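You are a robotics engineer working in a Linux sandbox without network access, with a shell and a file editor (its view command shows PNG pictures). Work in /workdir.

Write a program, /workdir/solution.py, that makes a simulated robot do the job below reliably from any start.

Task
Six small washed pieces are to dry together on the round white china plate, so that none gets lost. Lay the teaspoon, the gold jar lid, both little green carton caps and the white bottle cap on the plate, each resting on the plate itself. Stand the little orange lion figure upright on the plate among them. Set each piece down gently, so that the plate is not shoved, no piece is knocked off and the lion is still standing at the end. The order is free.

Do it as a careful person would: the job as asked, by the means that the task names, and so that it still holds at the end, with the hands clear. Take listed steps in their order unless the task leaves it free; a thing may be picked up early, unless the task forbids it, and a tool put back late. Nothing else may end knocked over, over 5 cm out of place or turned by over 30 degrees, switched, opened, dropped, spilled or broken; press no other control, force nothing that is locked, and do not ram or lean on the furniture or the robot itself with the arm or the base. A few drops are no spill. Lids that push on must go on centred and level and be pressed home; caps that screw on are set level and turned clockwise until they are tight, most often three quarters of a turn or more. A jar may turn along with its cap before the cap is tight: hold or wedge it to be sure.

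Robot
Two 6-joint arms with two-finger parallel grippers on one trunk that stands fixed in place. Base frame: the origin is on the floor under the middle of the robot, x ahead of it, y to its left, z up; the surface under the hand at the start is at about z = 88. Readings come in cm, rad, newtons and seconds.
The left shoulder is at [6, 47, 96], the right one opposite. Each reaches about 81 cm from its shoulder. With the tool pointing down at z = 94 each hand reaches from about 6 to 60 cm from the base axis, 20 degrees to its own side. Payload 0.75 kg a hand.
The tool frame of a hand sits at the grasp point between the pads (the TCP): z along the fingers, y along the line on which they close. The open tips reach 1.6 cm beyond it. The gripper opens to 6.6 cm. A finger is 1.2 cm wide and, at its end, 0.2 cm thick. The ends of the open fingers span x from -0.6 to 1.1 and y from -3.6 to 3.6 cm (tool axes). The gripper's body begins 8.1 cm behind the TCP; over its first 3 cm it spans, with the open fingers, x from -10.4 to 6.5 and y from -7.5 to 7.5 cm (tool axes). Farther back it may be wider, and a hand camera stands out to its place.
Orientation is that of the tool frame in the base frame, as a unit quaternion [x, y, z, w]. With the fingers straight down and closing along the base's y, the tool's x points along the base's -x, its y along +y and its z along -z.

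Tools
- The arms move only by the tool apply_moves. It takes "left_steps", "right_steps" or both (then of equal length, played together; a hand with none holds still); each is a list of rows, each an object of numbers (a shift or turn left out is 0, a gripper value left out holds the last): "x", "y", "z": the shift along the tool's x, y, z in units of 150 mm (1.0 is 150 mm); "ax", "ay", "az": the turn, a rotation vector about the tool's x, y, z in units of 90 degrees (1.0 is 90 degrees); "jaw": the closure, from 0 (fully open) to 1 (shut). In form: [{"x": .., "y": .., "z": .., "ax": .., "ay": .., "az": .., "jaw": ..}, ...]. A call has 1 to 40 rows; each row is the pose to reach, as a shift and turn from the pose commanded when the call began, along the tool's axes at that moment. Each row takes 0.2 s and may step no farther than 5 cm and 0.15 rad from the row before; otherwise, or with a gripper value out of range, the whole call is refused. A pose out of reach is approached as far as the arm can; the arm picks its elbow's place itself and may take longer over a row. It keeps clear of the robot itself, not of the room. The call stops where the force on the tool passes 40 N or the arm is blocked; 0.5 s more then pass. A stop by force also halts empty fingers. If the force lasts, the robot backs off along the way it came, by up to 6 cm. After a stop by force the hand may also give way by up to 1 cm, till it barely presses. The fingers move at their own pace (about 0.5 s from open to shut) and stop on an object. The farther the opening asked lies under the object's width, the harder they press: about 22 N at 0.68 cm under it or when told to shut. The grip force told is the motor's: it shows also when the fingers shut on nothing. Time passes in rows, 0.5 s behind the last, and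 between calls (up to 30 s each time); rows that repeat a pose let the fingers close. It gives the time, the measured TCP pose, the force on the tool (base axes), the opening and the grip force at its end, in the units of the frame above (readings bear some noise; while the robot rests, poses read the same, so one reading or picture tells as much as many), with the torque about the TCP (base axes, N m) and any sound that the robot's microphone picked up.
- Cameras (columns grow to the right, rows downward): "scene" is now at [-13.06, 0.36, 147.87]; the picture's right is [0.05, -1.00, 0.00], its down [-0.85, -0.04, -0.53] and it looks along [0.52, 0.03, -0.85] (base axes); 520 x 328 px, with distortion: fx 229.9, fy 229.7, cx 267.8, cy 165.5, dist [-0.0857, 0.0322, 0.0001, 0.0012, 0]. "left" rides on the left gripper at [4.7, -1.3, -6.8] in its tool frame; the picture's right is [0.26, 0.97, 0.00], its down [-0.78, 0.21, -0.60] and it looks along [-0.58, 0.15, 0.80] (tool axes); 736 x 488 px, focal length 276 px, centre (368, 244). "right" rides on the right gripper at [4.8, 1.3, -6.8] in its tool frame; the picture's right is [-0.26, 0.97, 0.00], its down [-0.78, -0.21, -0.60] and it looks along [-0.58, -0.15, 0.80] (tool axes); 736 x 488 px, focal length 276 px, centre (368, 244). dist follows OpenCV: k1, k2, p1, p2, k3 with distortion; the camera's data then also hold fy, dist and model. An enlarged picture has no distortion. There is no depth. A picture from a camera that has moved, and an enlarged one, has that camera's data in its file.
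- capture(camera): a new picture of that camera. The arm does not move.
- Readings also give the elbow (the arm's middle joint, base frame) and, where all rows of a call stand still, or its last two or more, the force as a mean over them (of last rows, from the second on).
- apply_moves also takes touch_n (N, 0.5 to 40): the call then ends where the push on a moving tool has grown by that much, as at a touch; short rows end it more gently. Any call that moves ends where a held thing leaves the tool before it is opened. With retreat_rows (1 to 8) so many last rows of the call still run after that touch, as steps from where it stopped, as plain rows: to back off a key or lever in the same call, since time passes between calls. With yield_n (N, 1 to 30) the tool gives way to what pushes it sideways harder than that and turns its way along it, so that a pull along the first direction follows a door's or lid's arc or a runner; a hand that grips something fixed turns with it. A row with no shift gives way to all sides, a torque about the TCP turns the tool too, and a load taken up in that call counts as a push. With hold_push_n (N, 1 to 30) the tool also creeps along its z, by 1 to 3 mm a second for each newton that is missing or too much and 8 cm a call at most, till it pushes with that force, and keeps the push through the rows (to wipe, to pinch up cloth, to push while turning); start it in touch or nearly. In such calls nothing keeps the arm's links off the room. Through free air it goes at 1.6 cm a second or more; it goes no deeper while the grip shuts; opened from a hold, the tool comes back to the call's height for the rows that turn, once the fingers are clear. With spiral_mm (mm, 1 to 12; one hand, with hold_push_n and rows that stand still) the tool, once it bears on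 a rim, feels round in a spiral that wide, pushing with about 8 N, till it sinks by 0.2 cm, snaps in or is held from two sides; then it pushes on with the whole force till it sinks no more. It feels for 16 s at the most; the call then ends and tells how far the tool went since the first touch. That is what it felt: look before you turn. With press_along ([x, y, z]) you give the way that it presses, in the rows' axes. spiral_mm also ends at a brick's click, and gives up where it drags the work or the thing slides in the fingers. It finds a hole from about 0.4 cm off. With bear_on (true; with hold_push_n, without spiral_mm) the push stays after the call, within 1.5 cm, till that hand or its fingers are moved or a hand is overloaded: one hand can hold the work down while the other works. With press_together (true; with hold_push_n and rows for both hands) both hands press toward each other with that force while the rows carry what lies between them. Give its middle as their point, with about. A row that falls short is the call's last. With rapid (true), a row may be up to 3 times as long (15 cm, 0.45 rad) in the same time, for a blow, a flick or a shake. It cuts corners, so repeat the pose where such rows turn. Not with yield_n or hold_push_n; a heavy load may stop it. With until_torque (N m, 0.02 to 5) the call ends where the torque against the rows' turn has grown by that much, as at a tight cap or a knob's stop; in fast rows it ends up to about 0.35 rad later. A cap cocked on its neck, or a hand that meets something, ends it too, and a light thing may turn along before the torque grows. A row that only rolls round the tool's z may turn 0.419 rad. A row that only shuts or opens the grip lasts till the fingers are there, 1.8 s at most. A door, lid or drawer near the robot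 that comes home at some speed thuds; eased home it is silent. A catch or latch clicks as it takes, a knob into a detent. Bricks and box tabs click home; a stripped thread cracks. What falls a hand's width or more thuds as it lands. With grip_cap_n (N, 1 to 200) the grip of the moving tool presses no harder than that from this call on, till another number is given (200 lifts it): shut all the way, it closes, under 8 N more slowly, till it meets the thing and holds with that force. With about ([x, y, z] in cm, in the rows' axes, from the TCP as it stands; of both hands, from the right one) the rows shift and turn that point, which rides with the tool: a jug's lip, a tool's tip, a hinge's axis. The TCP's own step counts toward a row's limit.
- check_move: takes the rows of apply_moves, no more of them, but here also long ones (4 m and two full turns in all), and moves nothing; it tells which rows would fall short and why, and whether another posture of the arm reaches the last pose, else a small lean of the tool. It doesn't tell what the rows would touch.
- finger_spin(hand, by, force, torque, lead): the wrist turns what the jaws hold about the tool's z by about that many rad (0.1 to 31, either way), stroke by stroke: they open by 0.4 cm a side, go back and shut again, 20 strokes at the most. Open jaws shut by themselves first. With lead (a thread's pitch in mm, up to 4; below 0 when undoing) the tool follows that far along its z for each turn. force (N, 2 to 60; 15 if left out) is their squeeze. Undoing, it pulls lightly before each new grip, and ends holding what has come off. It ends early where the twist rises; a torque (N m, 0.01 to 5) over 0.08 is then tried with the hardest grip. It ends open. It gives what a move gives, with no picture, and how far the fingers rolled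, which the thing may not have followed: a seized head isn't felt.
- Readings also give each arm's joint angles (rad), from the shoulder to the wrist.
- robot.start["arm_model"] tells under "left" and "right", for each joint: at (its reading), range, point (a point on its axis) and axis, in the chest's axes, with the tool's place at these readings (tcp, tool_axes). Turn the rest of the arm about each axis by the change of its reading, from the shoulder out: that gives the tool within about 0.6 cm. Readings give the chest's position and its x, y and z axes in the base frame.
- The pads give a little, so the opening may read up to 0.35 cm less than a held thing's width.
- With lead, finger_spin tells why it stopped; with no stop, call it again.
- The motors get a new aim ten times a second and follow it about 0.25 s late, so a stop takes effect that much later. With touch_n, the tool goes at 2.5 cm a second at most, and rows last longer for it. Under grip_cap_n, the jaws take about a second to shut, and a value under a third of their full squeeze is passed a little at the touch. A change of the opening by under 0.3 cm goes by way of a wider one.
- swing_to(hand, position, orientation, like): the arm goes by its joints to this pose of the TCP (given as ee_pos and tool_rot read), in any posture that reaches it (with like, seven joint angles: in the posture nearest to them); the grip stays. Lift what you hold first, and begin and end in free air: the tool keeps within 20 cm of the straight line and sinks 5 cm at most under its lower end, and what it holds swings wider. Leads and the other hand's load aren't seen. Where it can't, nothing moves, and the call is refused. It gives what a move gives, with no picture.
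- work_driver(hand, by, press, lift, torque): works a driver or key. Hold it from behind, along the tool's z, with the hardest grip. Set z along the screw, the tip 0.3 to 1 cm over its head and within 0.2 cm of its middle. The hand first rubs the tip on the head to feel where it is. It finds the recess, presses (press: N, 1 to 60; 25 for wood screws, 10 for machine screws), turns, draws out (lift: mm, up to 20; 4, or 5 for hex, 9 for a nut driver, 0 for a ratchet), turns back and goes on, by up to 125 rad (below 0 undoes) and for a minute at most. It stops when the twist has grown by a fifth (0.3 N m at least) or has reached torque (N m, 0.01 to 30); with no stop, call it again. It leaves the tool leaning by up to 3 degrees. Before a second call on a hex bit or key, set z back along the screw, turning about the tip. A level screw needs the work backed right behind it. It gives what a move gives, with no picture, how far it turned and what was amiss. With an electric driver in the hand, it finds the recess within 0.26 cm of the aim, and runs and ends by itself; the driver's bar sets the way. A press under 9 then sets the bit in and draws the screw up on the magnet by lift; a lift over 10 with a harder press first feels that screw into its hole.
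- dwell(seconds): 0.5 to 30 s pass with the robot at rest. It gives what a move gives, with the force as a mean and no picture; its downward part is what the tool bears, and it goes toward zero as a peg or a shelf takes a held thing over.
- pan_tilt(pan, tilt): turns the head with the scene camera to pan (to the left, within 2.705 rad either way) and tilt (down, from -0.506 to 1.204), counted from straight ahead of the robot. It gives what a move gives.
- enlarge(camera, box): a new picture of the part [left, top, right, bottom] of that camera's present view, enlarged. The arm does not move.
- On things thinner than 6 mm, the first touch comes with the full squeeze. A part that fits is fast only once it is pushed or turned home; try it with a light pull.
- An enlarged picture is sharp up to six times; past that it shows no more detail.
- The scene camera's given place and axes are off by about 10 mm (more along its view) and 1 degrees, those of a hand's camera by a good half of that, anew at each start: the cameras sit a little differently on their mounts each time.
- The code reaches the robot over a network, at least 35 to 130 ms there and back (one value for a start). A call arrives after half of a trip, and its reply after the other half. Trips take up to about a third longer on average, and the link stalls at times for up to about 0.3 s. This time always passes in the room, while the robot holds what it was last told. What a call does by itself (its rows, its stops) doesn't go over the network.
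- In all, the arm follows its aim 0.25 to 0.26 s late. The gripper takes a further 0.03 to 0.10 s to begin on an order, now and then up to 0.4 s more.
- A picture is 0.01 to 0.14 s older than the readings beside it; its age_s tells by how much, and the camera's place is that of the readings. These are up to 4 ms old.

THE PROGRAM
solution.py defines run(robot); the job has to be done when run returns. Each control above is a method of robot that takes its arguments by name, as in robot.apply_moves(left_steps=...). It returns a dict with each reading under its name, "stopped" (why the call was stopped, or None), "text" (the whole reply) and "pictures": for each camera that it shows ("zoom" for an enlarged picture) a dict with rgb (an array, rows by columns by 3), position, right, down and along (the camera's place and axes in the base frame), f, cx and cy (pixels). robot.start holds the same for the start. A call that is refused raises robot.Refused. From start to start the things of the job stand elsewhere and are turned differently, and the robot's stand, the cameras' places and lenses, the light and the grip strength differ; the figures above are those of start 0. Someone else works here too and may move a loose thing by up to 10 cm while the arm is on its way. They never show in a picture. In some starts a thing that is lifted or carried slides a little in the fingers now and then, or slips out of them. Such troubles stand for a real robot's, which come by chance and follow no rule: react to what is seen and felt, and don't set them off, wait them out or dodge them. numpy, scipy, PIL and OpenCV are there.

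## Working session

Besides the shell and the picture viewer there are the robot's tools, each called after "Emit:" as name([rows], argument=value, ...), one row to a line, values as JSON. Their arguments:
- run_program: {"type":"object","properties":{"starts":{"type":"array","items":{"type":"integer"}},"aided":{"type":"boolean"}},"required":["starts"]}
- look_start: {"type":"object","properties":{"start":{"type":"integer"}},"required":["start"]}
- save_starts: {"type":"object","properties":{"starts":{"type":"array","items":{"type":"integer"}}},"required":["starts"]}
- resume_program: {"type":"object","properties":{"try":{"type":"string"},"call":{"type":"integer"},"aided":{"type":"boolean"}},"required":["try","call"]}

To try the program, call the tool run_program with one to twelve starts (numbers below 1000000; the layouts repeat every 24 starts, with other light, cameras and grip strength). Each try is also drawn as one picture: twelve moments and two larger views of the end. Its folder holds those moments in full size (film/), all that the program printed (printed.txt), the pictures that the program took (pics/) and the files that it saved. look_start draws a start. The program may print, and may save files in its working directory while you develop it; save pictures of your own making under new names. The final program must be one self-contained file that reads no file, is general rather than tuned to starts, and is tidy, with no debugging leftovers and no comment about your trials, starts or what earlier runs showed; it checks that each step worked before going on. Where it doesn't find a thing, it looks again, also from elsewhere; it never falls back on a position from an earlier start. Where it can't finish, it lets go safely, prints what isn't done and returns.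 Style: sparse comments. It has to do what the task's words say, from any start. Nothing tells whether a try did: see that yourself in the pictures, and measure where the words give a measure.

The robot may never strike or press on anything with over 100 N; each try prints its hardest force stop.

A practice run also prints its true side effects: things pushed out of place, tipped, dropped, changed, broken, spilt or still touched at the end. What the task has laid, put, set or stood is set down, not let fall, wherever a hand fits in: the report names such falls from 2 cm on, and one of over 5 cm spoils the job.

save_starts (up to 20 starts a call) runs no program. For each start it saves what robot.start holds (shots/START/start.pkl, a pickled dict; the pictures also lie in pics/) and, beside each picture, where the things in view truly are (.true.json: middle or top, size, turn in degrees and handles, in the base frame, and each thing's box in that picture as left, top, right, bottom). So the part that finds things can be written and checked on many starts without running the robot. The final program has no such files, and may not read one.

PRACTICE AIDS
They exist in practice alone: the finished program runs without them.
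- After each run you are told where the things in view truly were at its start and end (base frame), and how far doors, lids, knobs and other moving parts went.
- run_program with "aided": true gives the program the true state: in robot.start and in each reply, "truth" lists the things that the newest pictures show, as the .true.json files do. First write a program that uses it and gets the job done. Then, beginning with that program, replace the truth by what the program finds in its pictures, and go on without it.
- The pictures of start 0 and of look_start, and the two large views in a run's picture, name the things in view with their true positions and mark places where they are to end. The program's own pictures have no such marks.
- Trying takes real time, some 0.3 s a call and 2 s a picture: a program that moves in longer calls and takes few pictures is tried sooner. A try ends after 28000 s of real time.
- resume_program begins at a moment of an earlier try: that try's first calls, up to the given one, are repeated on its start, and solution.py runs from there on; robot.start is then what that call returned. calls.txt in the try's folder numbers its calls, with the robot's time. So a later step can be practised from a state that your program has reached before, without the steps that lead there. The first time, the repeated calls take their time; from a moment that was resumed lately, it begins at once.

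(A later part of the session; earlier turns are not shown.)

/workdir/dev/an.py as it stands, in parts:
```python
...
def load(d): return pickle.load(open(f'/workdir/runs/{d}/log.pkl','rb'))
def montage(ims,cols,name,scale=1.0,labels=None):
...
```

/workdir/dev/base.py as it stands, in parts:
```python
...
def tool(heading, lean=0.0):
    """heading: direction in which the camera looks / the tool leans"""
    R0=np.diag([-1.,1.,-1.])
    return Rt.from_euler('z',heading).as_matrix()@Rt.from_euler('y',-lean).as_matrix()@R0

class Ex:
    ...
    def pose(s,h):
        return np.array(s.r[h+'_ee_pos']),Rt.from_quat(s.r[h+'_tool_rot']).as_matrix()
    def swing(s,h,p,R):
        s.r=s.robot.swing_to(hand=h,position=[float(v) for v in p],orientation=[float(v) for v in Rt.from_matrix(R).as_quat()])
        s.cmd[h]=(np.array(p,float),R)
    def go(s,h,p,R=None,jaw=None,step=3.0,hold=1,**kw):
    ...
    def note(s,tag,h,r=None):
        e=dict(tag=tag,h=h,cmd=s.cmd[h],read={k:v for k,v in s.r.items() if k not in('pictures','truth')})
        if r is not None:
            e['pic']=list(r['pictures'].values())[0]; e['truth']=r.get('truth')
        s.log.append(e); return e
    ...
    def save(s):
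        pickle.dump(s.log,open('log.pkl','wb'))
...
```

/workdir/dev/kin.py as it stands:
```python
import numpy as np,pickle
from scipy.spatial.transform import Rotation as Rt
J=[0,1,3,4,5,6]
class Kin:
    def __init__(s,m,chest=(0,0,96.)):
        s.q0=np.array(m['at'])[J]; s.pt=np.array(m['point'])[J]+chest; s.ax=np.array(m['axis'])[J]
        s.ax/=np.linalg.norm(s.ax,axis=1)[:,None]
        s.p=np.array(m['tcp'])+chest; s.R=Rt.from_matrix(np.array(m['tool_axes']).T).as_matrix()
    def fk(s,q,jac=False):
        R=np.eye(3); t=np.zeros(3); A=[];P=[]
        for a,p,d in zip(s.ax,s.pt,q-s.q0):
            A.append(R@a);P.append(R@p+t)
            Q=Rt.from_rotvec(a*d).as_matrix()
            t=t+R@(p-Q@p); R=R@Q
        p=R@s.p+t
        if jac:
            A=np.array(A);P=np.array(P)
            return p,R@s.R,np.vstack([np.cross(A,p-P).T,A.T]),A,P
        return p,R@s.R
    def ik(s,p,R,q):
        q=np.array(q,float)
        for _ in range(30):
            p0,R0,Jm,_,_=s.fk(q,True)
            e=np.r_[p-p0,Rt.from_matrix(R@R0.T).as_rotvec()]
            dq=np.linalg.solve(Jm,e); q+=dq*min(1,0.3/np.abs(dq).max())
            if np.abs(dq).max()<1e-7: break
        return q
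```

View /workdir/m1.png

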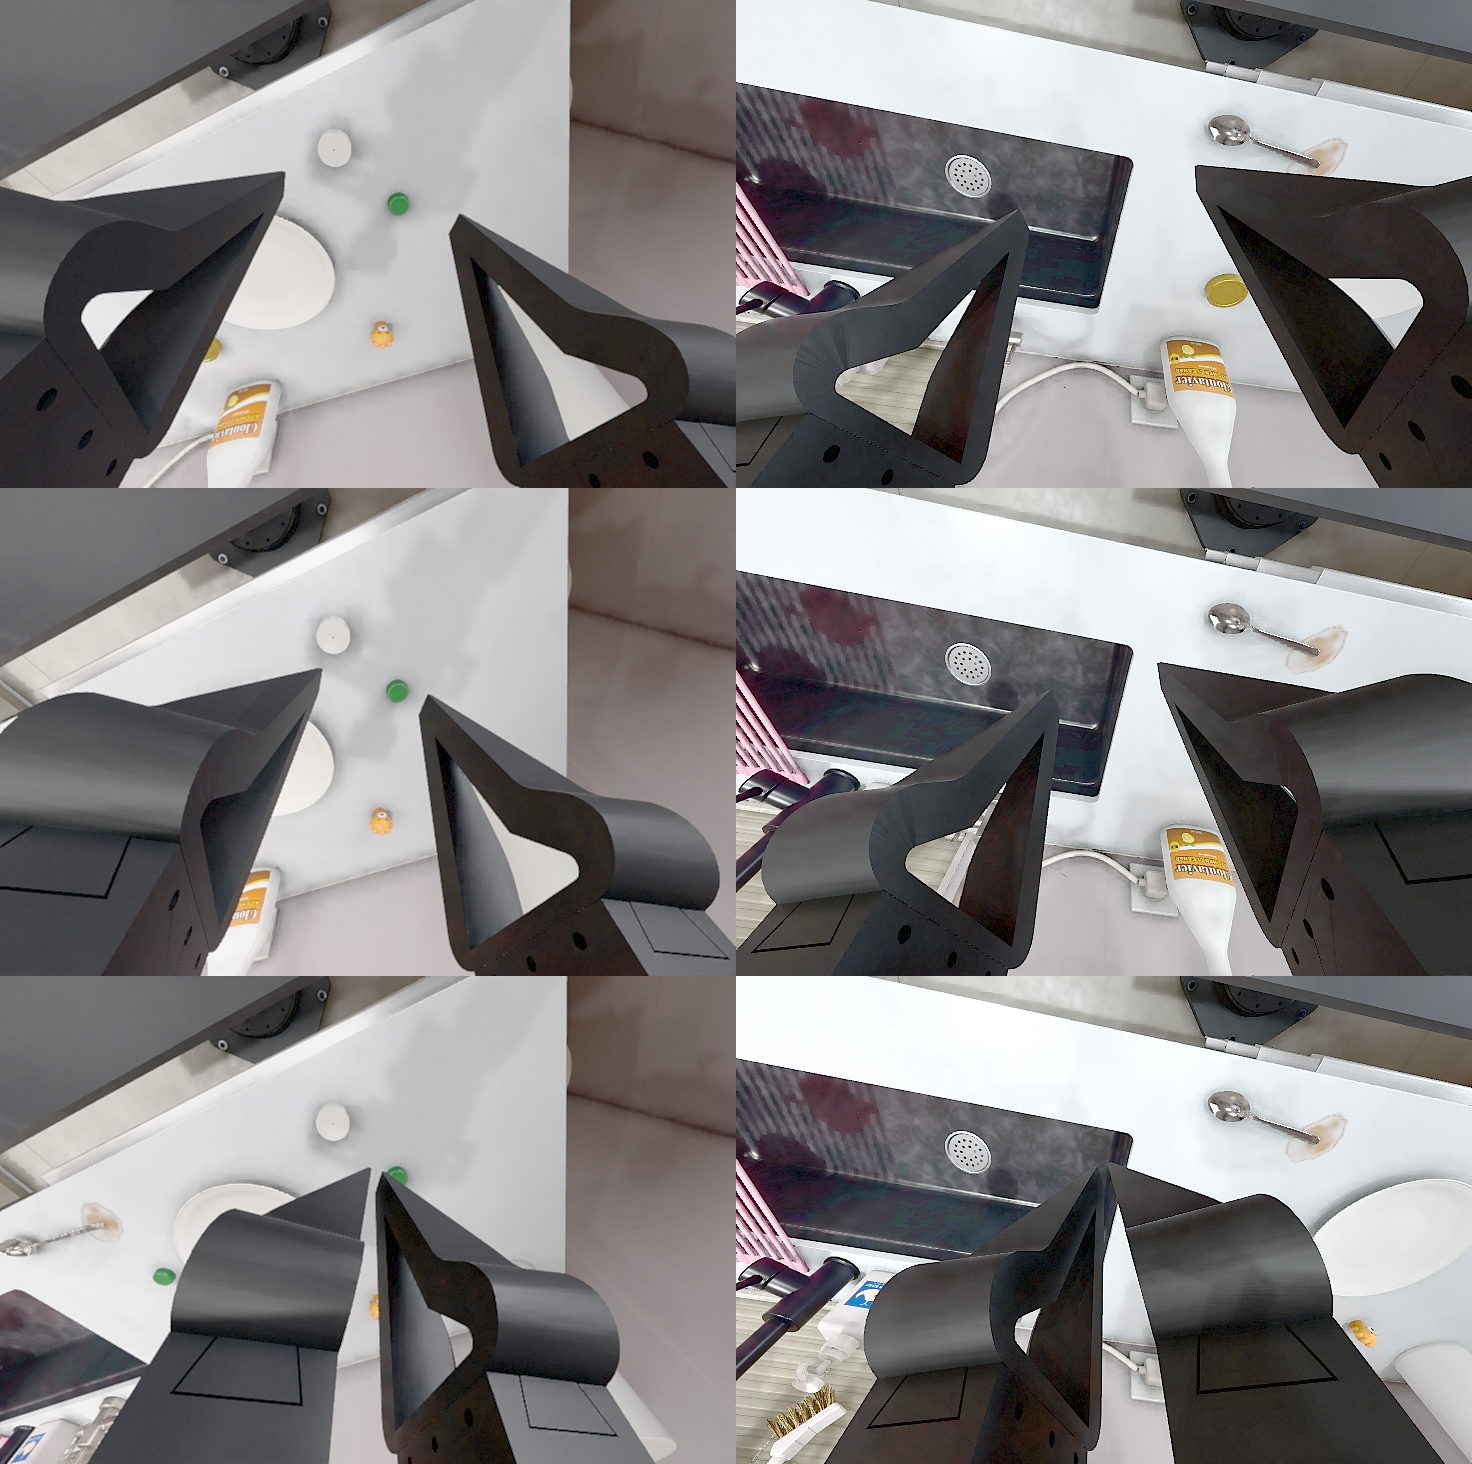

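View /workdir/m2.png

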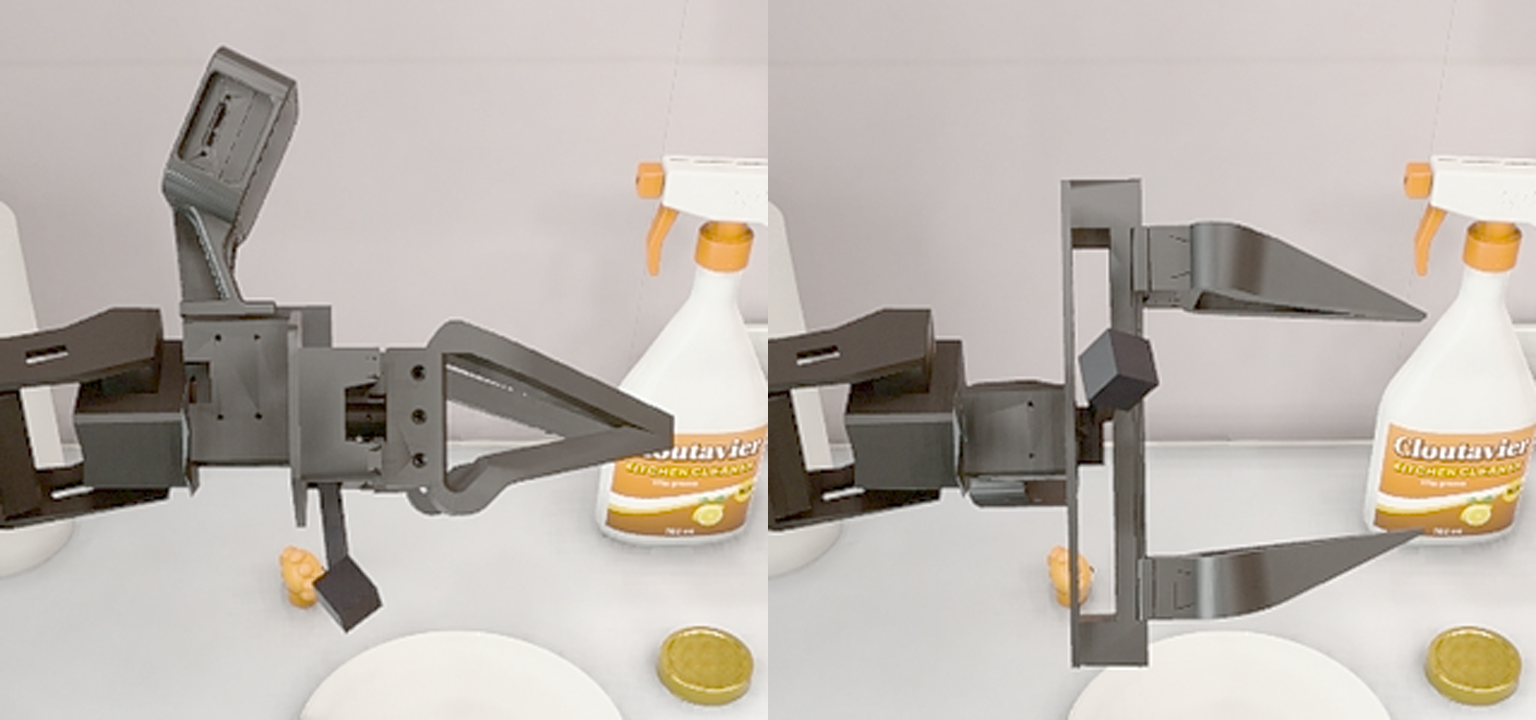

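```bash
cd /workdir; cat > dev/ex2.py <<'E'
def run(robot):
    e=Ex(robot)
    e.swing('left',[28,35,112],tool(-0.4)); e.swing('right',[28,-38,112],tool(0.4))
    rng=np.random.default_rng(0)
    h='left'; sh=np.array([6,47.]); hd=-0.95; u=np.array([np.cos(hd),np.sin(hd)])
    def at(d,z): return np.r_[sh+u*d,z]
    e.go(h,at(45,102),tool(hd,0.5),jaw=0.9); e.note('pre',h)
    for d in (55,58,61,63,65,66,67,68,69):
        r=e.go(h,at(d,99),tool(hd,0.5)); e.note('reach %g'%d,h)
        if r['stopped']: break
        r=e.go(h,at(d,96),tool(hd,0.5)); e.note('reachdown %g'%d,h)
        if r['stopped']: break
        r=e.go(h,at(d,99),tool(hd,0.5)); e.note('reachup %g'%d,h)
        if r['stopped']: break
    e.swing(h,at(50,103),tool(hd,0.2)); e.note('swing',h)
    for d,ln in((50,0.0),(62,0.45)):
        e.go(h,at(d,101),tool(hd,ln)); e.note('pre',h)
        for k in range(14):
            e.go(h,at(d,101-0.3*(k+1)),hold=0); e.note('down',h)
        for k in range(3):
            e.r=robot.dwell(seconds=2); e.note('dwell',h)
        v=np.array([-u[1],u[0],0]); p=e.cmd[h][0]
        for k in (1,2,3,4,5,4,3,2,1,0,-1,-2):
            e.go(h,p+v*0.12*k,hold=0); e.note('side',h)
    e.swing(h,[28,35,112],tool(-0.4))
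    h='right'
    P=np.array([28,-14.,0])
    e.go(h,P+[0,0,100],tool(0.9),jaw=0.9); e.note('pre',h)
    e.go(h,P+[0,0,93]); e.note('pre',h)
    for k in range(16):
        e.go(h,P+[0,0,93-0.35*(k+1)],hold=0); e.note('press',h)
        if e.pose(h)[0][2]-e.cmd[h][0][2]>1.3: break
    z=e.cmd[h][0][2]
    for k in range(10):
        e.go(h,P+[0,0,z+0.4*(k+1)],hold=0); e.note('unpress',h)
    for tn in (2,4):
        e.swing(h,P+[0,0,97],tool(0.9))
        e.go(h,P+[0,0,94]); e.note('pre',h)
        r=e.go(h,P+[0,0,87.5],step=0.25,hold=0,touch_n=tn); e.note('touch',h); print(r['stopped'])
        e.go(h,e.cmd[h][0],hold=1); e.note('after',h)
        e.go(h,e.cmd[h][0]+[0,0,8],hold=1); e.note('after up',h)
    e.swing(h,P+[0,0,100],tool(0.9))
    for k in range(60):
        d=rng.uniform(38,58); a=rng.uniform(0.6,1.0)
        p=np.r_[6+d*np.cos(a),-47+d*np.sin(a),rng.uniform(97,102)]
        if k%2: p=e.cmd[h][0]+rng.normal(0,1.0,3); p[2]=max(p[2],97); R=None
        else: R=tool(a+rng.uniform(-.5,.5),rng.uniform(0.2,.5))
        e.go(h,p,R,hold=0); e.note('rand',h)
    e.save()
E
cat dev/base.py dev/ex2.py > solution.py
```

```text
(no output)
```

Emit:
run_program(starts=[2])

```text
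start 2: the program ran to its end; ended at 207 s after 184 calls; force stops 1, the hardest at 40 N; side effects: none; picture: runs/006_start2/film.png
truly, at the start (base frame, cm): teaspoon middle [41.8, -28.7, 88.7], turned 9.0 degrees; side plate middle [44.6, -6.1, 89.0], turned 96.0 degrees; lid middle [55.0, -22.0, 88.7], turned -90.0 degrees; lid middle [44.0, 16.0, 88.5], turned -90.0 degrees; lid middle [45.0, -20.0, 88.5], turned -90.0 degrees; washing-up liquid cap middle [35.0, 12.0, 88.9], turned -90.0 degrees; lion straw topper middle [57.2, 13.8, 90.0], turned -25.0 degrees; spray bottle trigger middle [70.0, -18.3, 110.5], turned to -0.0 degrees (shut 0.0, open 20.0); spray bottle middle [70.0, -22.0, 101.5], turned -90.0 degrees; top linen unit drawer middle [47.1, 4.1, 77.2], slid to 0.0 (shut 0.0, open 38.5)
truly, at the end (base frame, cm): teaspoon middle [41.8, -28.7, 88.7], turned 9.0 degrees; side plate middle [44.6, -6.1, 89.0], turned 96.0 degrees; lid middle [55.0, -22.0, 88.7], turned -90.0 degrees; lid middle [44.0, 16.0, 88.5], turned -90.0 degrees; lid middle [45.0, -20.0, 88.5], turned -90.0 degrees; washing-up liquid cap middle [35.0, 12.0, 88.9], turned -90.0 degrees; lion straw topper middle [57.2, 13.8, 90.0], turned -25.0 degrees; top linen unit drawer middle [47.1, 4.1, 77.2], slid to 0.0 (shut 0.0, open 38.5); spray bottle middle [70.0, -22.0, 101.5], turned -90.0 degrees; spray bottle trigger middle [70.0, -18.3, 110.5], turned to -0.0 degrees (shut 0.0, open 20.0); second linen unit drawer middle [47.1, 4.1, 61.9], slid to 0.0 (shut 0.0, open 38.5); kitchen roll middle [70.0, 26.0, 99.5], turned -90.0 degrees
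truly, parts that move: spray bottle trigger turns from 0 (shut) to 20 (open) degrees: -0 at the start, -0 to -0 on the way, -0 at the end; top linen unit drawer slides from 0 (shut) to 385 (open) mm: 0 at the start, 0 to 0 on the way, 0 at the end; second linen unit drawer slides from 0 (shut) to 385 (open) mm: 0 at the start, 0 to 0 on the way, 0 at the end; pure water lever turns from 0 (shut) to 80 (open) degrees: 0 at the start, 0 to 0 on the way, 0 at the end
STOP None ['left hand out of reach, approached as far as the arm can: row 1 (row 1: the arm is stretched; short by 0.4 cm and 0.0 rad)']
STOP stopped in row 2 (left hand): the force on the tool passed its limit at 40 N (the readings are from after the stop); the commanded pose is now the measured one []
STOP stopped in row 25 (right hand): the force on the tool changed by as much as was asked; the commanded pose now lies on the row's line, as far along as the tool got []
stopped in row 25 (right hand): the force on the tool changed by as much as was asked; the commanded pose now lies on the row's line, as far along as the tool got
STOP stopped in row 25 (right hand): the force on the tool changed by as much as was asked; the commanded pose now lies on the row's line, as far along as the tool got []
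stopped in row 25 (right hand): the force on the tool changed by as much as was asked; the commanded pose now lies on the row's line, as far along as the tool got
```

```bash
cd /workdir; python3 - <<'E'
import sys; sys.path.insert(0,'dev')
from an import *
from kin import *
st=pickle.load(open(f'shots/2/start.pkl','rb'))
L=load(f'006_start2')
for e in L:
    if e['tag']=='rand': continue
    h=e['h']; K=Kin(st['arm_model'][h])
    q=np.array(e['read'][h+'_joint angles'])[J]
    p=np.array(e['read'][h+'_ee_pos'])
    try: qc=K.ik(*e['cmd'],q)
    except Exception: qc=q
    print('%-12s'%e['tag'],'z%.2f'%p[2],p-e['cmd'][0],'q%.2f %.2f'%(q[1],q[2]),((q-qc)*1000).round(0).astype(int),np.round(e['read'][h+'_ft_force']).astype(int))
E
```

```text
pre          z101.25 [-0.2   0.1  -0.75] q0.02 1.79 [ 3 10  6 -2  7  8] [-7 11 -4]
reach 55     z98.11 [-0.33  0.39 -0.89] q0.35 1.43 [ 1 -2 26  0 -7  4] [-11  16  -5]
reachdown 55 z95.71 [-0.14  0.1  -0.29] q0.38 1.48 [ 1  1  4 -2  3  3] [ 1 -2  6]
reachup 55   z96.65 [-0.3   0.37 -2.35] q0.38 1.43 [ 1 24 28  0 -9  1] [-4  4 -6]
reach 58     z98.14 [-0.31  0.36 -0.86] q0.46 1.26 [ 1 -1 26  0 -6  1] [-13  16  -5]
reachdown 58 z95.71 [-0.13  0.15 -0.29] q0.48 1.31 [1 1 6 0 4 1] [ 3 -2  6]
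reachup 58   z96.95 [-0.27  0.35 -2.05] q0.48 1.26 [ 1 20 24  0 -4  1] [-7  9 -8]
reach 61     z98.12 [-0.35  0.46 -0.88] q0.57 1.07 [-1 -7 36  0 -8  1] [-14  20  -6]
reachdown 61 z95.63 [-0.18  0.23 -0.37] q0.59 1.13 [ 1 -3 14  0 -2  1] [ 2 -4  6]
reachup 61   z97.32 [-0.27  0.36 -1.68] q0.59 1.06 [ -1   9  33   0 -10   1] [-10  16  -6]
reach 63     z97.92 [-0.27  0.38 -1.08] q0.67 0.90 [ -1  -5  40   0 -14   1] [-16  25  -7]
reachdown 63 z95.59 [-0.16  0.19 -0.41] q0.68 0.97 [-1 -1 13  0 -1 -1] [ 2 -5  6]
reachup 63   z97.98 [-0.17  0.23 -1.02] q0.68 0.89 [-1  5 21  0 -3 -1] [-16  23  -7]
reach 65     z98.06 [-0.16  0.22 -0.94] q0.80 0.66 [-1  0 25  0 -4 -1] [-19  28  -9]
reachdown 65 z95.24 [ 0.   -0.03 -0.76] q0.81 0.75 [ -1  19 -13   0  10  -1] [ 3 -3  5]
reachup 65   z97.81 [-0.17  0.17 -1.19] q0.81 0.66 [ 1  4 25  0 -6  1] [-18  26  -8]
reach 66     z97.97 [-0.21  0.21 -1.03] q0.89 0.51 [  1  -9  44   0 -14   1] [-19  28  -8]
reachdown 66 z93.08 [-0.24  0.24 -2.92] q0.89 0.66 [ 1 32 22  0 -5  1] [ 18 -26   4]
reachup 66   z98.08 [-0.13  0.09 -0.92] q0.90 0.47 [1 8 9 0 4 1] [-20  27  -8]
reach 67     z98.11 [-0.36  0.45 -0.89] q1.01 0.26 [  1 -37  95   0 -38  -1] [-8 10 -1]
reachdown 67 z92.24 [-0.44  0.56 -3.76] q0.95 0.56 [  1   3 101   0 -43   1] [ 0 -1  0]
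swing        z100.87 [ 0.18 -0.41 -2.13] q0.40 1.19 [ 1 47 -8  0  0  1] [ 14 -20   3]
pre          z100.37 [-0.12  0.11 -0.63] q0.52 1.00 [ 1  5 16  0 -7 -1] [-14  19  -9]
down         z100.37 [-0.08  0.06 -0.33] q0.52 1.00 [ 1  5  4  0  3 -1] [ 0 -1  4]
down         z100.08 [-0.06  0.03 -0.32] q0.52 1.01 [ 1  6  1  0  0 -1] [ 4 -6  6]
down         z99.82 [-0.03 -0.04 -0.28] q0.52 1.02 [ 1  6 -3  0  3 -1] [ 3 -5  8]
down         z99.59 [ 0.02 -0.07 -0.21] q0.52 1.03 [ 1  7 -4  0  2 -1] [ 3 -5  8]
down         z99.20 [-0.02 -0.03 -0.3 ] q0.52 1.04 [ 1  7 -2  0  4 -1] [ 2 -5  6]
down         z98.76 [-0.01  0.   -0.44] q0.52 1.06 [ 1  7  3  0  0 -1] [ 4 -6  6]
down         z98.46 [-0.02  0.01 -0.44] q0.53 1.06 [ 1  8  2  0 -1 -1] [ 4 -6  7]
down         z98.24 [-0.01  0.   -0.36] q0.53 1.07 [ 1  8  0  0  2 -1] [ 2 -6  6]
down         z98.05 [-0.    0.01 -0.25] q0.53 1.08 [ 1  8 -3  0  5 -1] [ 4 -5  7]
down         z97.75 [-0.02 -0.03 -0.25] q0.53 1.09 [ 1  7 -4 -2  3 -1] [ 3 -3  6]
down         z97.39 [-0.03  0.01 -0.31] q0.53 1.10 [ 1  7 -2 -2  3 -1] [ 3 -5  7]
down         z97.17 [-0.02 -0.01 -0.23] q0.53 1.10 [ 1  6 -4 -2  4 -1] [ 3 -4  7]
down         z96.74 [-0.06  0.03 -0.36] q0.53 1.12 [ 1  5  1 -2  1 -1] [ 4 -5  7]
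down         z96.54 [-0.04 -0.01 -0.26] q0.53 1.13 [ 1  4  1 -2  2 -1] [ 4 -4  7]
dwell        z96.41 [-0.05  0.04 -0.39] q0.53 1.13 [ 1  6  3 -2  1 -1] [ 2 -2  5]
dwell        z96.36 [-0.09  0.05 -0.44] q0.53 1.13 [ 1  6  5 -2  1 -1] [ 1 -1  4]
dwell        z96.30 [-0.09  0.05 -0.5 ] q0.53 1.13 [ 1  6  5 -2  1 -1] [0 0 2]
side         z96.29 [-0.19 -0.02 -0.51] q0.53 1.13 [ 3  6  5 -2  1  1] [-1  1  1]
side         z96.27 [-0.27 -0.09 -0.53] q0.53 1.13 [ 6  8  5 -2 -1  3] [ 0 -3  6]
side         z96.25 [-0.23 -0.04 -0.55] q0.53 1.13 [ 5  8  7 -2 -1  5] [-3  3  3]
side         z96.23 [-0.22 -0.04 -0.57] q0.53 1.13 [ 3  8  7 -2 -1  3] [ 1 -3  5]
side         z96.20 [-0.32 -0.09 -0.6 ] q0.53 1.13 [ 6  8  7 -2 -3  6] [ 1 -3  4]
side         z96.18 [-0.22 -0.01 -0.62] q0.53 1.13 [ 3  8  7 -2 -3  3] [ 1 -3  3]
side         z96.17 [-0.12  0.07 -0.63] q0.53 1.13 [ 1  8  8 -2 -3  1] [0 1 2]
side         z96.16 [-0.03  0.14 -0.64] q0.53 1.13 [-1  8  8 -2 -3 -2] [ 1 -1  3]
side         z96.15 [ 0.07  0.21 -0.65] q0.53 1.13 [-4  8  8 -2 -3 -4] [-2  7  0]
side         z96.16 [ 0.07  0.21 -0.64] q0.53 1.13 [-2  8  8 -2 -3 -4] [-5  7 -1]
side         z96.13 [ 0.08  0.2  -0.67] q0.53 1.13 [-4  8  8 -2 -3 -4] [ 1 -2  2]
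side         z96.12 [ 0.06  0.2  -0.68] q0.53 1.13 [-4 10  8 -2 -3 -4] [ 6 -8  4]
pre          z100.25 [-0.26  0.12 -0.75] q0.69 0.78 [ 3 10  2  0 15  3] [-16  21  -7]
down         z100.08 [-0.15 -0.08 -0.62] q0.69 0.78 [  3  16 -14   0  16   3] [-4  4  0]
down         z99.50 [-0.12 -0.12 -0.9 ] q0.69 0.79 [ 3 18 -8  0  9  3] [ 5 -9  8]
down         z99.18 [-0.09 -0.11 -0.92] q0.69 0.81 [  3  19 -10   0   9   3] [  7 -10   8]
down         z98.80 [-0.08 -0.12 -1.  ] q0.69 0.82 [  3  20 -10   0  10   3] [  6 -10   7]
down         z98.26 [-0.12 -0.09 -1.24] q0.69 0.83 [ 3 21 -5  0  7  3] [  7 -12   7]
down         z97.94 [-0.11 -0.1  -1.26] q0.69 0.84 [ 1 22 -5  0  7  3] [  8 -12   6]
down         z97.51 [-0.09 -0.08 -1.39] q0.69 0.86 [ 1 23 -2  0  3  3] [  8 -12   6]
down         z97.20 [-0.09 -0.11 -1.4 ] q0.69 0.87 [ 1 23 -3  0  6  3] [  8 -12   6]
down         z96.83 [-0.1  -0.07 -1.47] q0.69 0.88 [ 1 24 -2  2  5  3] [  8 -13   5]
down         z96.69 [-0.07 -0.08 -1.31] q0.69 0.89 [ 1 24 -6  2  6  3] [  8 -12   5]
down         z96.07 [-0.14  0.02 -1.63] q0.69 0.91 [ 1 24  3  2  3  1] [ 10 -14   6]
down         z95.66 [-0.13  0.05 -1.74] q0.69 0.92 [ 1 24  7  2  0  1] [  9 -15   5]
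down         z95.65 [-0.1  -0.01 -1.45] q0.69 0.92 [ 1 24 -1  2  5  1] [  7 -11   6]
down         z95.50 [-0.07 -0.03 -1.3 ] q0.69 0.93 [ 1 23 -5  2  7  1] [  8 -11   5]
dwell        z95.45 [-0.08  0.02 -1.35] q0.69 0.93 [ 1 23 -3  2  5  1] [ 6 -8  4]
dwell        z95.40 [-0.09  0.04 -1.4 ] q0.69 0.93 [ 1 23 -2  2  5  1] [ 4 -6  3]
dwell        z95.34 [-0.08  0.04 -1.46] q0.69 0.93 [ 1 23 -2  2  5  1] [ 5 -7  2]
side         z95.33 [-0.18 -0.02 -1.47] q0.69 0.93 [ 1 23  0  1  5  3] [  6 -11   4]
side         z95.29 [-0.16 -0.02 -1.51] q0.69 0.93 [ 2 23  0  1  4  3] [  9 -13   6]
side         z95.30 [-0.18 -0.04 -1.5 ] q0.69 0.93 [ 3 23  2  0  4  3] [-1 -1  0]
side         z95.27 [-0.17  0.   -1.53] q0.69 0.93 [ 1 23  2  1  4  2] [-10  11  -4]
side         z95.27 [-0.17 -0.03 -1.53] q0.69 0.93 [ 2 23  2  0  4  3] [ 1 -3  2]
side         z95.27 [-0.04  0.06 -1.53] q0.69 0.93 [ 0 23  2  3  4 -1] [-2  1  1]
side         z95.27 [ 0.05  0.13 -1.53] q0.69 0.93 [-2 23  0  4  4 -4] [-2  4  0]
side         z95.27 [ 0.08  0.15 -1.53] q0.69 0.93 [-4 23  0  5  4 -4] [ 3 -2  2]
side         z95.28 [ 0.14  0.2  -1.52] q0.69 0.93 [-6 23  0  4  4 -6] [-7 11 -4]
side         z95.29 [ 0.11  0.17 -1.51] q0.69 0.93 [-4 23  0  5  4 -4] [-6  8 -3]
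side         z95.29 [ 0.07  0.15 -1.51] q0.69 0.93 [-4 23  0  4  4 -4] [1 0 0]
side         z95.28 [ 0.1   0.19 -1.52] q0.69 0.93 [-6 23  0  5  4 -4] [ 6 -7  2]
pre          z98.90 [-0.18 -0.19 -1.1 ] q0.15 1.61 [ 0 15 18  2 -6  9] [ -8 -12  -2]
pre          z92.69 [ 0.12 -0.01 -0.31] q0.21 1.75 [-4 13 -7  2  6  0] [1 2 6]
press        z92.35 [ 0.13  0.01 -0.3 ] q0.22 1.75 [-4 14 -7  2  6  0] [2 2 7]
press        z91.96 [ 0.09 -0.07 -0.34] q0.22 1.76 [-4 11 -4  2  4  0] [0 2 7]
press        z91.65 [ 0.11 -0.03 -0.3 ] q0.23 1.76 [-4 12 -6  2  6  0] [1 2 8]
press        z91.32 [ 0.09 -0.12 -0.28] q0.23 1.77 [-4  9 -4  2  7  0] [1 2 6]
press        z90.88 [ 0.07 -0.08 -0.37] q0.24 1.78 [-4 11 -3  2  2  0] [1 2 6]
press        z90.62 [ 0.07 -0.14 -0.28] q0.24 1.79 [-4  7 -2  2  3  0] [0 3 6]
press        z90.12 [ 0.09 -0.12 -0.43] q0.25 1.79 [-4 11 -1  2  1  0] [1 2 6]
press        z89.85 [ 0.04 -0.2  -0.35] q0.25 1.80 [-4  8  1  2  0  0] [1 2 6]
press        z89.44 [ 0.05 -0.16 -0.41] q0.26 1.80 [-4 12  0  2  2 -2] [1 3 6]
press        z89.00 [ 0.12 -0.08 -0.5 ] q0.26 1.81 [-4 14 -3  2  1 -2] [0 2 6]
press        z88.69 [ 0.15 -0.09 -0.46] q0.27 1.81 [-6 13 -4  2  2 -2] [1 2 5]
press        z88.43 [ 0.1  -0.2  -0.37] q0.27 1.82 [-6 10 -1  2  3 -2] [1 2 6]
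press        z88.34 [ 0.1  -0.19 -0.11] q0.27 1.82 [-6  5 -3  2  9 -2] [ 1 -1 11]
press        z88.33 [ 0.11 -0.17  0.23] q0.27 1.82 [-6 -1 -8  2 18  0] [ 0 -1 19]
press        z88.32 [ 0.12 -0.16  0.57] q0.27 1.82 [ -6  -7 -11   2  25   2] [-1 -2 25]
press        z88.30 [ 0.12 -0.15  0.9 ] q0.27 1.83 [ -6 -16 -12   2  30   4] [-2 -3 30]
unpress      z88.30 [ 0.11 -0.15  0.5 ] q0.27 1.83 [-6 -9 -7  2 18  2] [-5 -7 22]
unpress      z88.30 [ 0.09 -0.16  0.1 ] q0.27 1.83 [-6 -2 -2  2  6  2] [-4 -4 12]
unpress      z88.30 [ 0.07 -0.17 -0.3 ] q0.27 1.83 [-4  4  4  2 -3 -3] [-4 -5  5]
unpress      z88.18 [-0.11 -0.38 -0.82] q0.27 1.83 [-4 14  9  2 -3 -3] [ -7 -10  -2]
unpress      z88.27 [-0.14 -0.46 -1.13] q0.27 1.82 [-4 20 12  2 -5 -3] [-6 -8 -4]
unpress      z88.51 [-0.16 -0.42 -1.29] q0.27 1.81 [-4 26  9  2 -4 -3] [-3 -8 -4]
unpress      z88.59 [-0.18 -0.49 -1.61] q0.27 1.81 [-4 32 13  2 -7 -3] [-3 -4 -7]
unpress      z88.65 [-0.28 -0.61 -1.95] q0.27 1.81 [-4 38 16  2 -7 -3] [-1 -2 -8]
unpress      z88.97 [-0.23 -0.54 -2.03] q0.27 1.80 [-4 44 12  2 -5 -3] [-1 -2 -9]
unpress      z89.29 [-0.22 -0.51 -2.11] q0.27 1.79 [-4 46 11  2 -5 -3] [ -2   0 -10]
pre          z93.71 [-0.01 -0.05 -0.29] q0.20 1.73 [ 0  7 -2  0  3  0] [4 4 6]
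touch        z88.14 [-0.04 -0.08  0.64] q0.27 1.83 [  1  -9 -12  -3  29   5] [-3 -4 -2]
after        z88.19 [-0.19 -0.18  0.69] q0.27 1.83 [  1  -9 -12   0  37   4] [-2 -1 -1]
after up     z95.11 [-0.24 -0.16 -0.39] q0.20 1.68 [  1  25 -21   0  42   4] [-1  0 -9]
pre          z93.65 [-0.16 -0.19 -0.35] q0.20 1.74 [0 5 5 0 4 4] [2 5 5]
touch        z88.22 [-0.01 -0.08  0.72] q0.27 1.82 [  0  -9 -14   0  30   0] [ 0  0 -1]
after        z88.23 [-0.13 -0.28  0.73] q0.27 1.82 [ -2  -9 -14   2  43  -3] [-5 -6 -3]
after up     z95.34 [-0.05 -0.31 -0.16] q0.20 1.68 [ -6  21 -24   3  49  -7] [ 0  0 -9]
```

```bash
cd /workdir; python3 - <<'E'
import sys; sys.path.insert(0,'dev')
from an import *
from kin import *
def grav(K,q):
    p,R,Jm,A,P=K.fk(q,True)
    pts=[(P[2],1.0,2),((P[2]+P[4])/2,0.7,3),(P[4],0.3,4),(p-11*R[:,2]-1.0*R[:,0],0.9,6)]
    t=np.zeros(6)
    for X,m,n in pts:
        for j in range(n): t[j]+=np.cross(X-P[j],[0,0,-m*9.81])@A[j]/100
    return t
rows=[]
for run,s in (('005_start0',0),('005_start1',1),('005_start2',2),('006_start2',2)):
    st=pickle.load(open(f'shots/{s}/start.pkl','rb'))
    prev={}
    for e in load(run):
        if e['tag'] not in('rand','pose','press','unpress','jaw'): continue
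        h=e['h']; K=Kin(st['arm_model'][h]); q=np.array(e['read'][h+'_joint angles'])[J]
        p=np.array(e['read'][h+'_ee_pos']); R=Rt.from_quat(e['read'][h+'_tool_rot']).as_matrix()
        q=K.ik(p,R,q); qc=K.ik(*e['cmd'],q)
        Jm=K.fk(q,True)[2].copy(); Jm[:3]/=100
        tau=Jm.T@np.r_[e['read'][h+'_ft_force'],e['read'][h+'_wrist_torque']]
        dq=q-prev.get(h,q); prev[h]=q
        rows.append((run,h,e['tag'],q,(q-qc)*1000,tau,grav(K,q),dq))
for j in range(6):
    for run in ('005_start0','005_start1','005_start2','006_start2'):
      for h in('left','right'):
        Rr=[r for r in rows if r[0]==run and r[1]==h]
        if not Rr: continue
        d=np.array([r[4][j] for r in Rr]); t=np.array([r[5][j] for r in Rr]); g=np.array([r[6][j] for r in Rr]); dq=np.array([r[7][j] for r in Rr])
        fr=np.array([r[2] in('rand','pose') for r in Rr])
        A=np.c_[t,g,np.ones(len(t))]; c=np.linalg.lstsq(A,d,rcond=None)[0]
        up=fr&(dq>0.03); dn=fr&(dq<-0.03)
        m=lambda x:'%5.1f±%3.1f'%(np.mean(x),np.std(x)) if len(x) else '   -     '
        print(j,run[2:],h[0],c,'res %.1f'%np.std(A@c-d),'g %.2f..%.2f'%(g.min(),g.max()),'| d+',m(d[up]),'d-',m(d[dn]),'| t+',m(t[up]*10),'t-',m(t[dn]*10))
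E
```

```text
0 5_start0 l [ 5.33  0.   -0.14] res 2.1 g 0.00..0.00 | d+  -3.0±1.9 d-    -      | t+  -3.9±1.5 t-    -     
0 5_start0 r [ 2.89  0.   -0.32] res 1.8 g 0.00..0.00 | d+  -2.1±0.0 d-    -      | t+  -2.9±1.5 t-    -     
0 5_start1 l [3.23 0.   0.22] res 2.1 g 0.00..0.00 | d+  -2.2±2.9 d-    -      | t+  -4.2±0.4 t-    -     
0 5_start1 r [6.83 0.   0.16] res 3.2 g 0.00..0.00 | d+  -1.7±7.1 d-    -      | t+  -3.0±0.2 t-    -     
0 5_start2 l [0.56 0.   0.77] res 2.2 g 0.00..0.00 | d+  -1.1±3.4 d-    -      | t+  -4.5±0.1 t-    -     
0 5_start2 r [3.87 0.   0.49] res 2.3 g 0.00..0.00 | d+  -2.8±1.0 d-    -      | t+  -3.9±0.9 t-    -     
0 6_start2 r [ 3.1   0.   -0.97] res 4.2 g 0.00..0.00 | d+  -3.6±3.1 d-   4.9±3.3 | t+  -1.4±5.3 t-   1.5±3.7
1 5_start0 l [-4.79 -3.83 60.09] res 11.6 g 6.31..10.98 | d+   5.7±0.7 d-  38.7±5.0 | t+  19.2±5.0 t-  -4.7±4.5
1 5_start0 r [-4.85  0.77 12.59] res 10.4 g 3.05..8.92 | d+   2.9±1.7 d-  29.6±2.6 | t+  11.4±4.5 t-  -4.6±1.7
1 5_start1 l [-5.25 -5.34 73.42] res 11.3 g 6.33..10.96 | d+   6.1±3.6 d-  40.0±4.7 | t+  13.9±8.1 t-  -4.0±2.6
1 5_start1 r [-1.98  1.07 12.87] res 13.2 g 3.05..8.95 | d+   4.2±3.1 d-  34.4±3.3 | t+  11.1±3.2 t-  -0.5±0.9
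1 5_start2 l [-3.18 -4.12 60.63] res 12.1 g 6.35..11.02 | d+   3.2±3.5 d-  36.6±5.2 | t+  17.2±6.8 t-  -5.6±3.1
1 5_start2 r [-2.31  0.01 15.26] res 11.2 g 3.05..8.94 | d+   1.0±3.6 d-  29.7±5.1 | t+  10.0±3.0 t-  -2.7±2.1
1 6_start2 r [ 1.88 -4.1  52.36] res 14.7 g 6.05..11.11 | d+   1.1±4.6 d-  37.4±5.3 | t+  17.8±6.5 t-  -1.4±3.5
2 5_start0 l [ 1.27 -3.22 21.28] res 3.3 g 4.56..5.00 | d+  -0.9±3.7 d-  13.8±3.2 | t+ -49.0±12.0 t-  57.2±5.4
2 5_start0 r [ 1.34 -6.08 35.2 ] res 2.1 g 4.55..4.91 | d+   0.3±2.2 d-  14.3±1.5 | t+ -43.1±16.7 t-  46.2±12.1
2 5_start1 l [  1.05   4.16 -11.75] res 5.5 g 4.56..5.00 | d+   1.6±8.9 d-  11.3±6.2 | t+ -44.5±11.4 t-  48.0±10.2
2 5_start1 r [ 1.12 -9.4  49.63] res 3.3 g 4.55..4.91 | d+  -0.0±3.6 d-  10.2±3.0 | t+ -43.7±10.1 t-  48.7±6.5
2 5_start2 l [ 1.24 -6.58 39.96] res 5.0 g 4.56..5.00 | d+   1.1±6.4 d-  17.2±3.7 | t+ -52.0±12.1 t-  57.2±10.2
2 5_start2 r [  1.61 -17.98  89.45] res 2.9 g 4.55..4.91 | d+  -3.1±2.6 d-  13.0±4.2 | t+ -43.2±8.8 t-  43.0±9.2
2 6_start2 r [  2.15   4.6  -16.27] res 6.9 g 4.01..4.95 | d+  -4.4±7.0 d-  18.2±8.7 | t+ -45.6±6.1 t-  52.8±7.7
3 5_start0 l [-6.32 50.32 -1.09] res 2.8 g -0.04..0.07 | d+   0.7±0.0 d-   8.6±0.0 | t+   0.6±0.0 t-  -2.5±0.0
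3 5_start0 r [  0.49 -37.51  -0.13] res 2.0 g -0.05..0.06 | d+    -      d-    -      | t+    -      t-    -     
3 5_start1 l [ 4.47 26.51 -0.9 ] res 2.2 g -0.04..0.07 | d+    -      d-   2.7±2.5 | t+    -      t-  -0.3±0.1
3 5_start1 r [-6.26  0.85  0.5 ] res 2.7 g -0.05..0.06 | d+   0.0±0.0 d-    -      | t+   1.7±0.0 t-    -     
3 5_start2 l [ 8.24 27.05 -1.94] res 2.5 g -0.04..0.07 | d+    -      d-   2.3±0.3 | t+    -      t-  -0.6±0.3
3 5_start2 r [ -2.21 -45.39  -0.37] res 1.7 g -0.05..0.06 | d+   4.2±0.0 d-    -      | t+   0.3±0.0 t-    -     
3 6_start2 r [ 1.11 22.05  0.07] res 3.7 g -0.19..0.21 | d+  -4.8±3.3 d-   4.7±2.6 | t+  -0.7±1.8 t-   0.3±2.0
4 5_start0 l [ 0.04 14.94 -0.82] res 4.1 g 0.02..0.44 | d+  -3.5±3.8 d-   5.4±3.3 | t+  10.6±39.1 t-   0.4±32.9
4 5_start0 r [ 0.43 11.59 -0.62] res 3.8 g 0.04..0.45 | d+  -3.5±2.6 d-   5.8±2.5 | t+   0.7±31.2 t-   5.1±23.8
4 5_start1 l [ 0.06  4.89 -0.55] res 4.6 g 0.02..0.44 | d+  -3.3±5.0 d-   4.3±4.2 | t+   9.5±36.2 t-  -1.2±28.6
4 5_start1 r [ 0.54 13.79 -1.46] res 3.9 g 0.04..0.44 | d+  -1.5±4.6 d-   4.2±4.3 | t+   0.3±30.6 t-   5.6±26.0
4 5_start2 l [-0.55  7.7  -2.05] res 3.6 g 0.02..0.44 | d+  -4.3±4.1 d-   2.3±3.3 | t+  12.2±41.1 t-  -1.4±33.1
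4 5_start2 r [ 0.24 26.66 -1.28] res 3.4 g 0.04..0.44 | d+  -0.5±5.9 d-   8.2±3.2 | t+  -0.0±28.9 t-   3.9±23.6
4 6_start2 r [-0.85 -7.04  4.51] res 8.4 g 0.05..0.43 | d+  -6.4±5.2 d-   8.8±5.1 | t+  14.8±29.4 t- -13.7±26.6
5 5_start0 l [ 26.46 863.86  -1.45] res 3.2 g -0.00..0.00 | d+  -5.3±2.7 d-   2.4±4.4 | t+  -0.1±0.2 t-   0.1±0.2
5 5_start0 r [  14.74 2780.53   -1.53] res 3.5 g -0.00..0.00 | d+  -6.2±2.8 d-   3.1±0.0 | t+  -0.4±0.1 t-   0.4±0.0
5 5_start1 l [ 41.91 747.07   0.25] res 2.6 g -0.00..0.00 | d+  -4.2±2.6 d-   1.4±0.8 | t+  -0.2±0.3 t-   0.3±0.3
5 5_start1 r [ 32.96 180.37  -1.48] res 6.2 g -0.00..0.00 | d+  -7.9±0.6 d-   2.7±0.0 | t+  -0.5±0.1 t-   0.4±0.0
5 5_start2 l [ 34.87 806.47   1.52] res 3.9 g -0.00..0.00 | d+  -3.7±4.1 d-   2.8±1.7 | t+  -0.5±0.3 t-   0.3±0.2
5 5_start2 r [ 53.13 -61.13  -0.99] res 3.5 g -0.00..0.00 | d+  -4.1±2.5 d-   4.8±0.0 | t+  -0.1±0.2 t-   0.7±0.0
5 6_start2 r [ -5.39 153.24  -0.07] res 6.0 g -0.00..0.00 | d+  -6.2±5.8 d-   5.8±5.8 | t+   0.0±0.3 t-  -0.1±0.2
```

```bash
cd /workdir; python3 - <<'E'
import sys; sys.path.insert(0,'dev')
from an import *
from base import project
ims=[];lab=[]
for s in range(3):
    L=load(f'005_start{s}')
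    Z=[e for e in L if e['tag'].startswith('zoom')]
    T=[t for t in L[0]['truth'] if t['name'] in('teaspoon','side plate','lid','washing-up liquid cap','lion straw topper')]
    for e,t in zip(Z,T):
        p=e['pic']; im=p['rgb'].astype(float)
        d=(np.array(t['centre'])-p['position'])@p['along']
        if t['name']=='lid':
            r,g,b=im.transpose(2,0,1); ch=(r+g-2*b) if t['size'][0]>5 else (2*g-r-b)
            n,lb,st,ce=cv2.connectedComponentsWithStats((ch>(100 if t['size'][0]>5 else 70)).astype(np.uint8))
            k=1+np.argmin(np.linalg.norm(ce[1:]-[260,163],axis=1)+1000*(st[1:,4]<400))
            print(s,t['size'],'w',st[k,2]*d/p['f'],'px/cm',p['f']/d)
        if t['name'] in('lid','washing-up liquid cap') and s<2 and t['centre'][1]!=-20 and t['centre'][1]!=-15:
            ims.append(cv2.resize(p['rgb'][80:250,170:360],None,fx=2.5,fy=2.5,interpolation=cv2.INTER_CUBIC))
montage(ims,3,'m1.png')
E
```

```text
0 [6.1, 6.1, 1.4] w 6.108633143842806 px/cm 15.388057816951612
0 [2.7, 2.7, 1.1] w 2.6746803536567048 px/cm 16.824440325543193
0 [2.7, 2.7, 1.1] w 2.696870201186097 px/cm 16.686008833576334
1 [6.1, 6.1, 1.4] w 6.001198574385099 px/cm 14.49710402374317
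1 [2.7, 2.7, 1.1] w 2.740048312535223 px/cm 15.693153950345627
1 [2.7, 2.7, 1.1] w 2.6053541216270006 px/cm 15.736824280300207
2 [6.1, 6.1, 1.4] w 6.137347092031567 px/cm 17.43424290585155
2 [2.7, 2.7, 1.1] w 2.7267683710895363 px/cm 19.07019332897071
2 [2.7, 2.7, 1.1] w 2.702724658396946 px/cm 18.869846708783637
```

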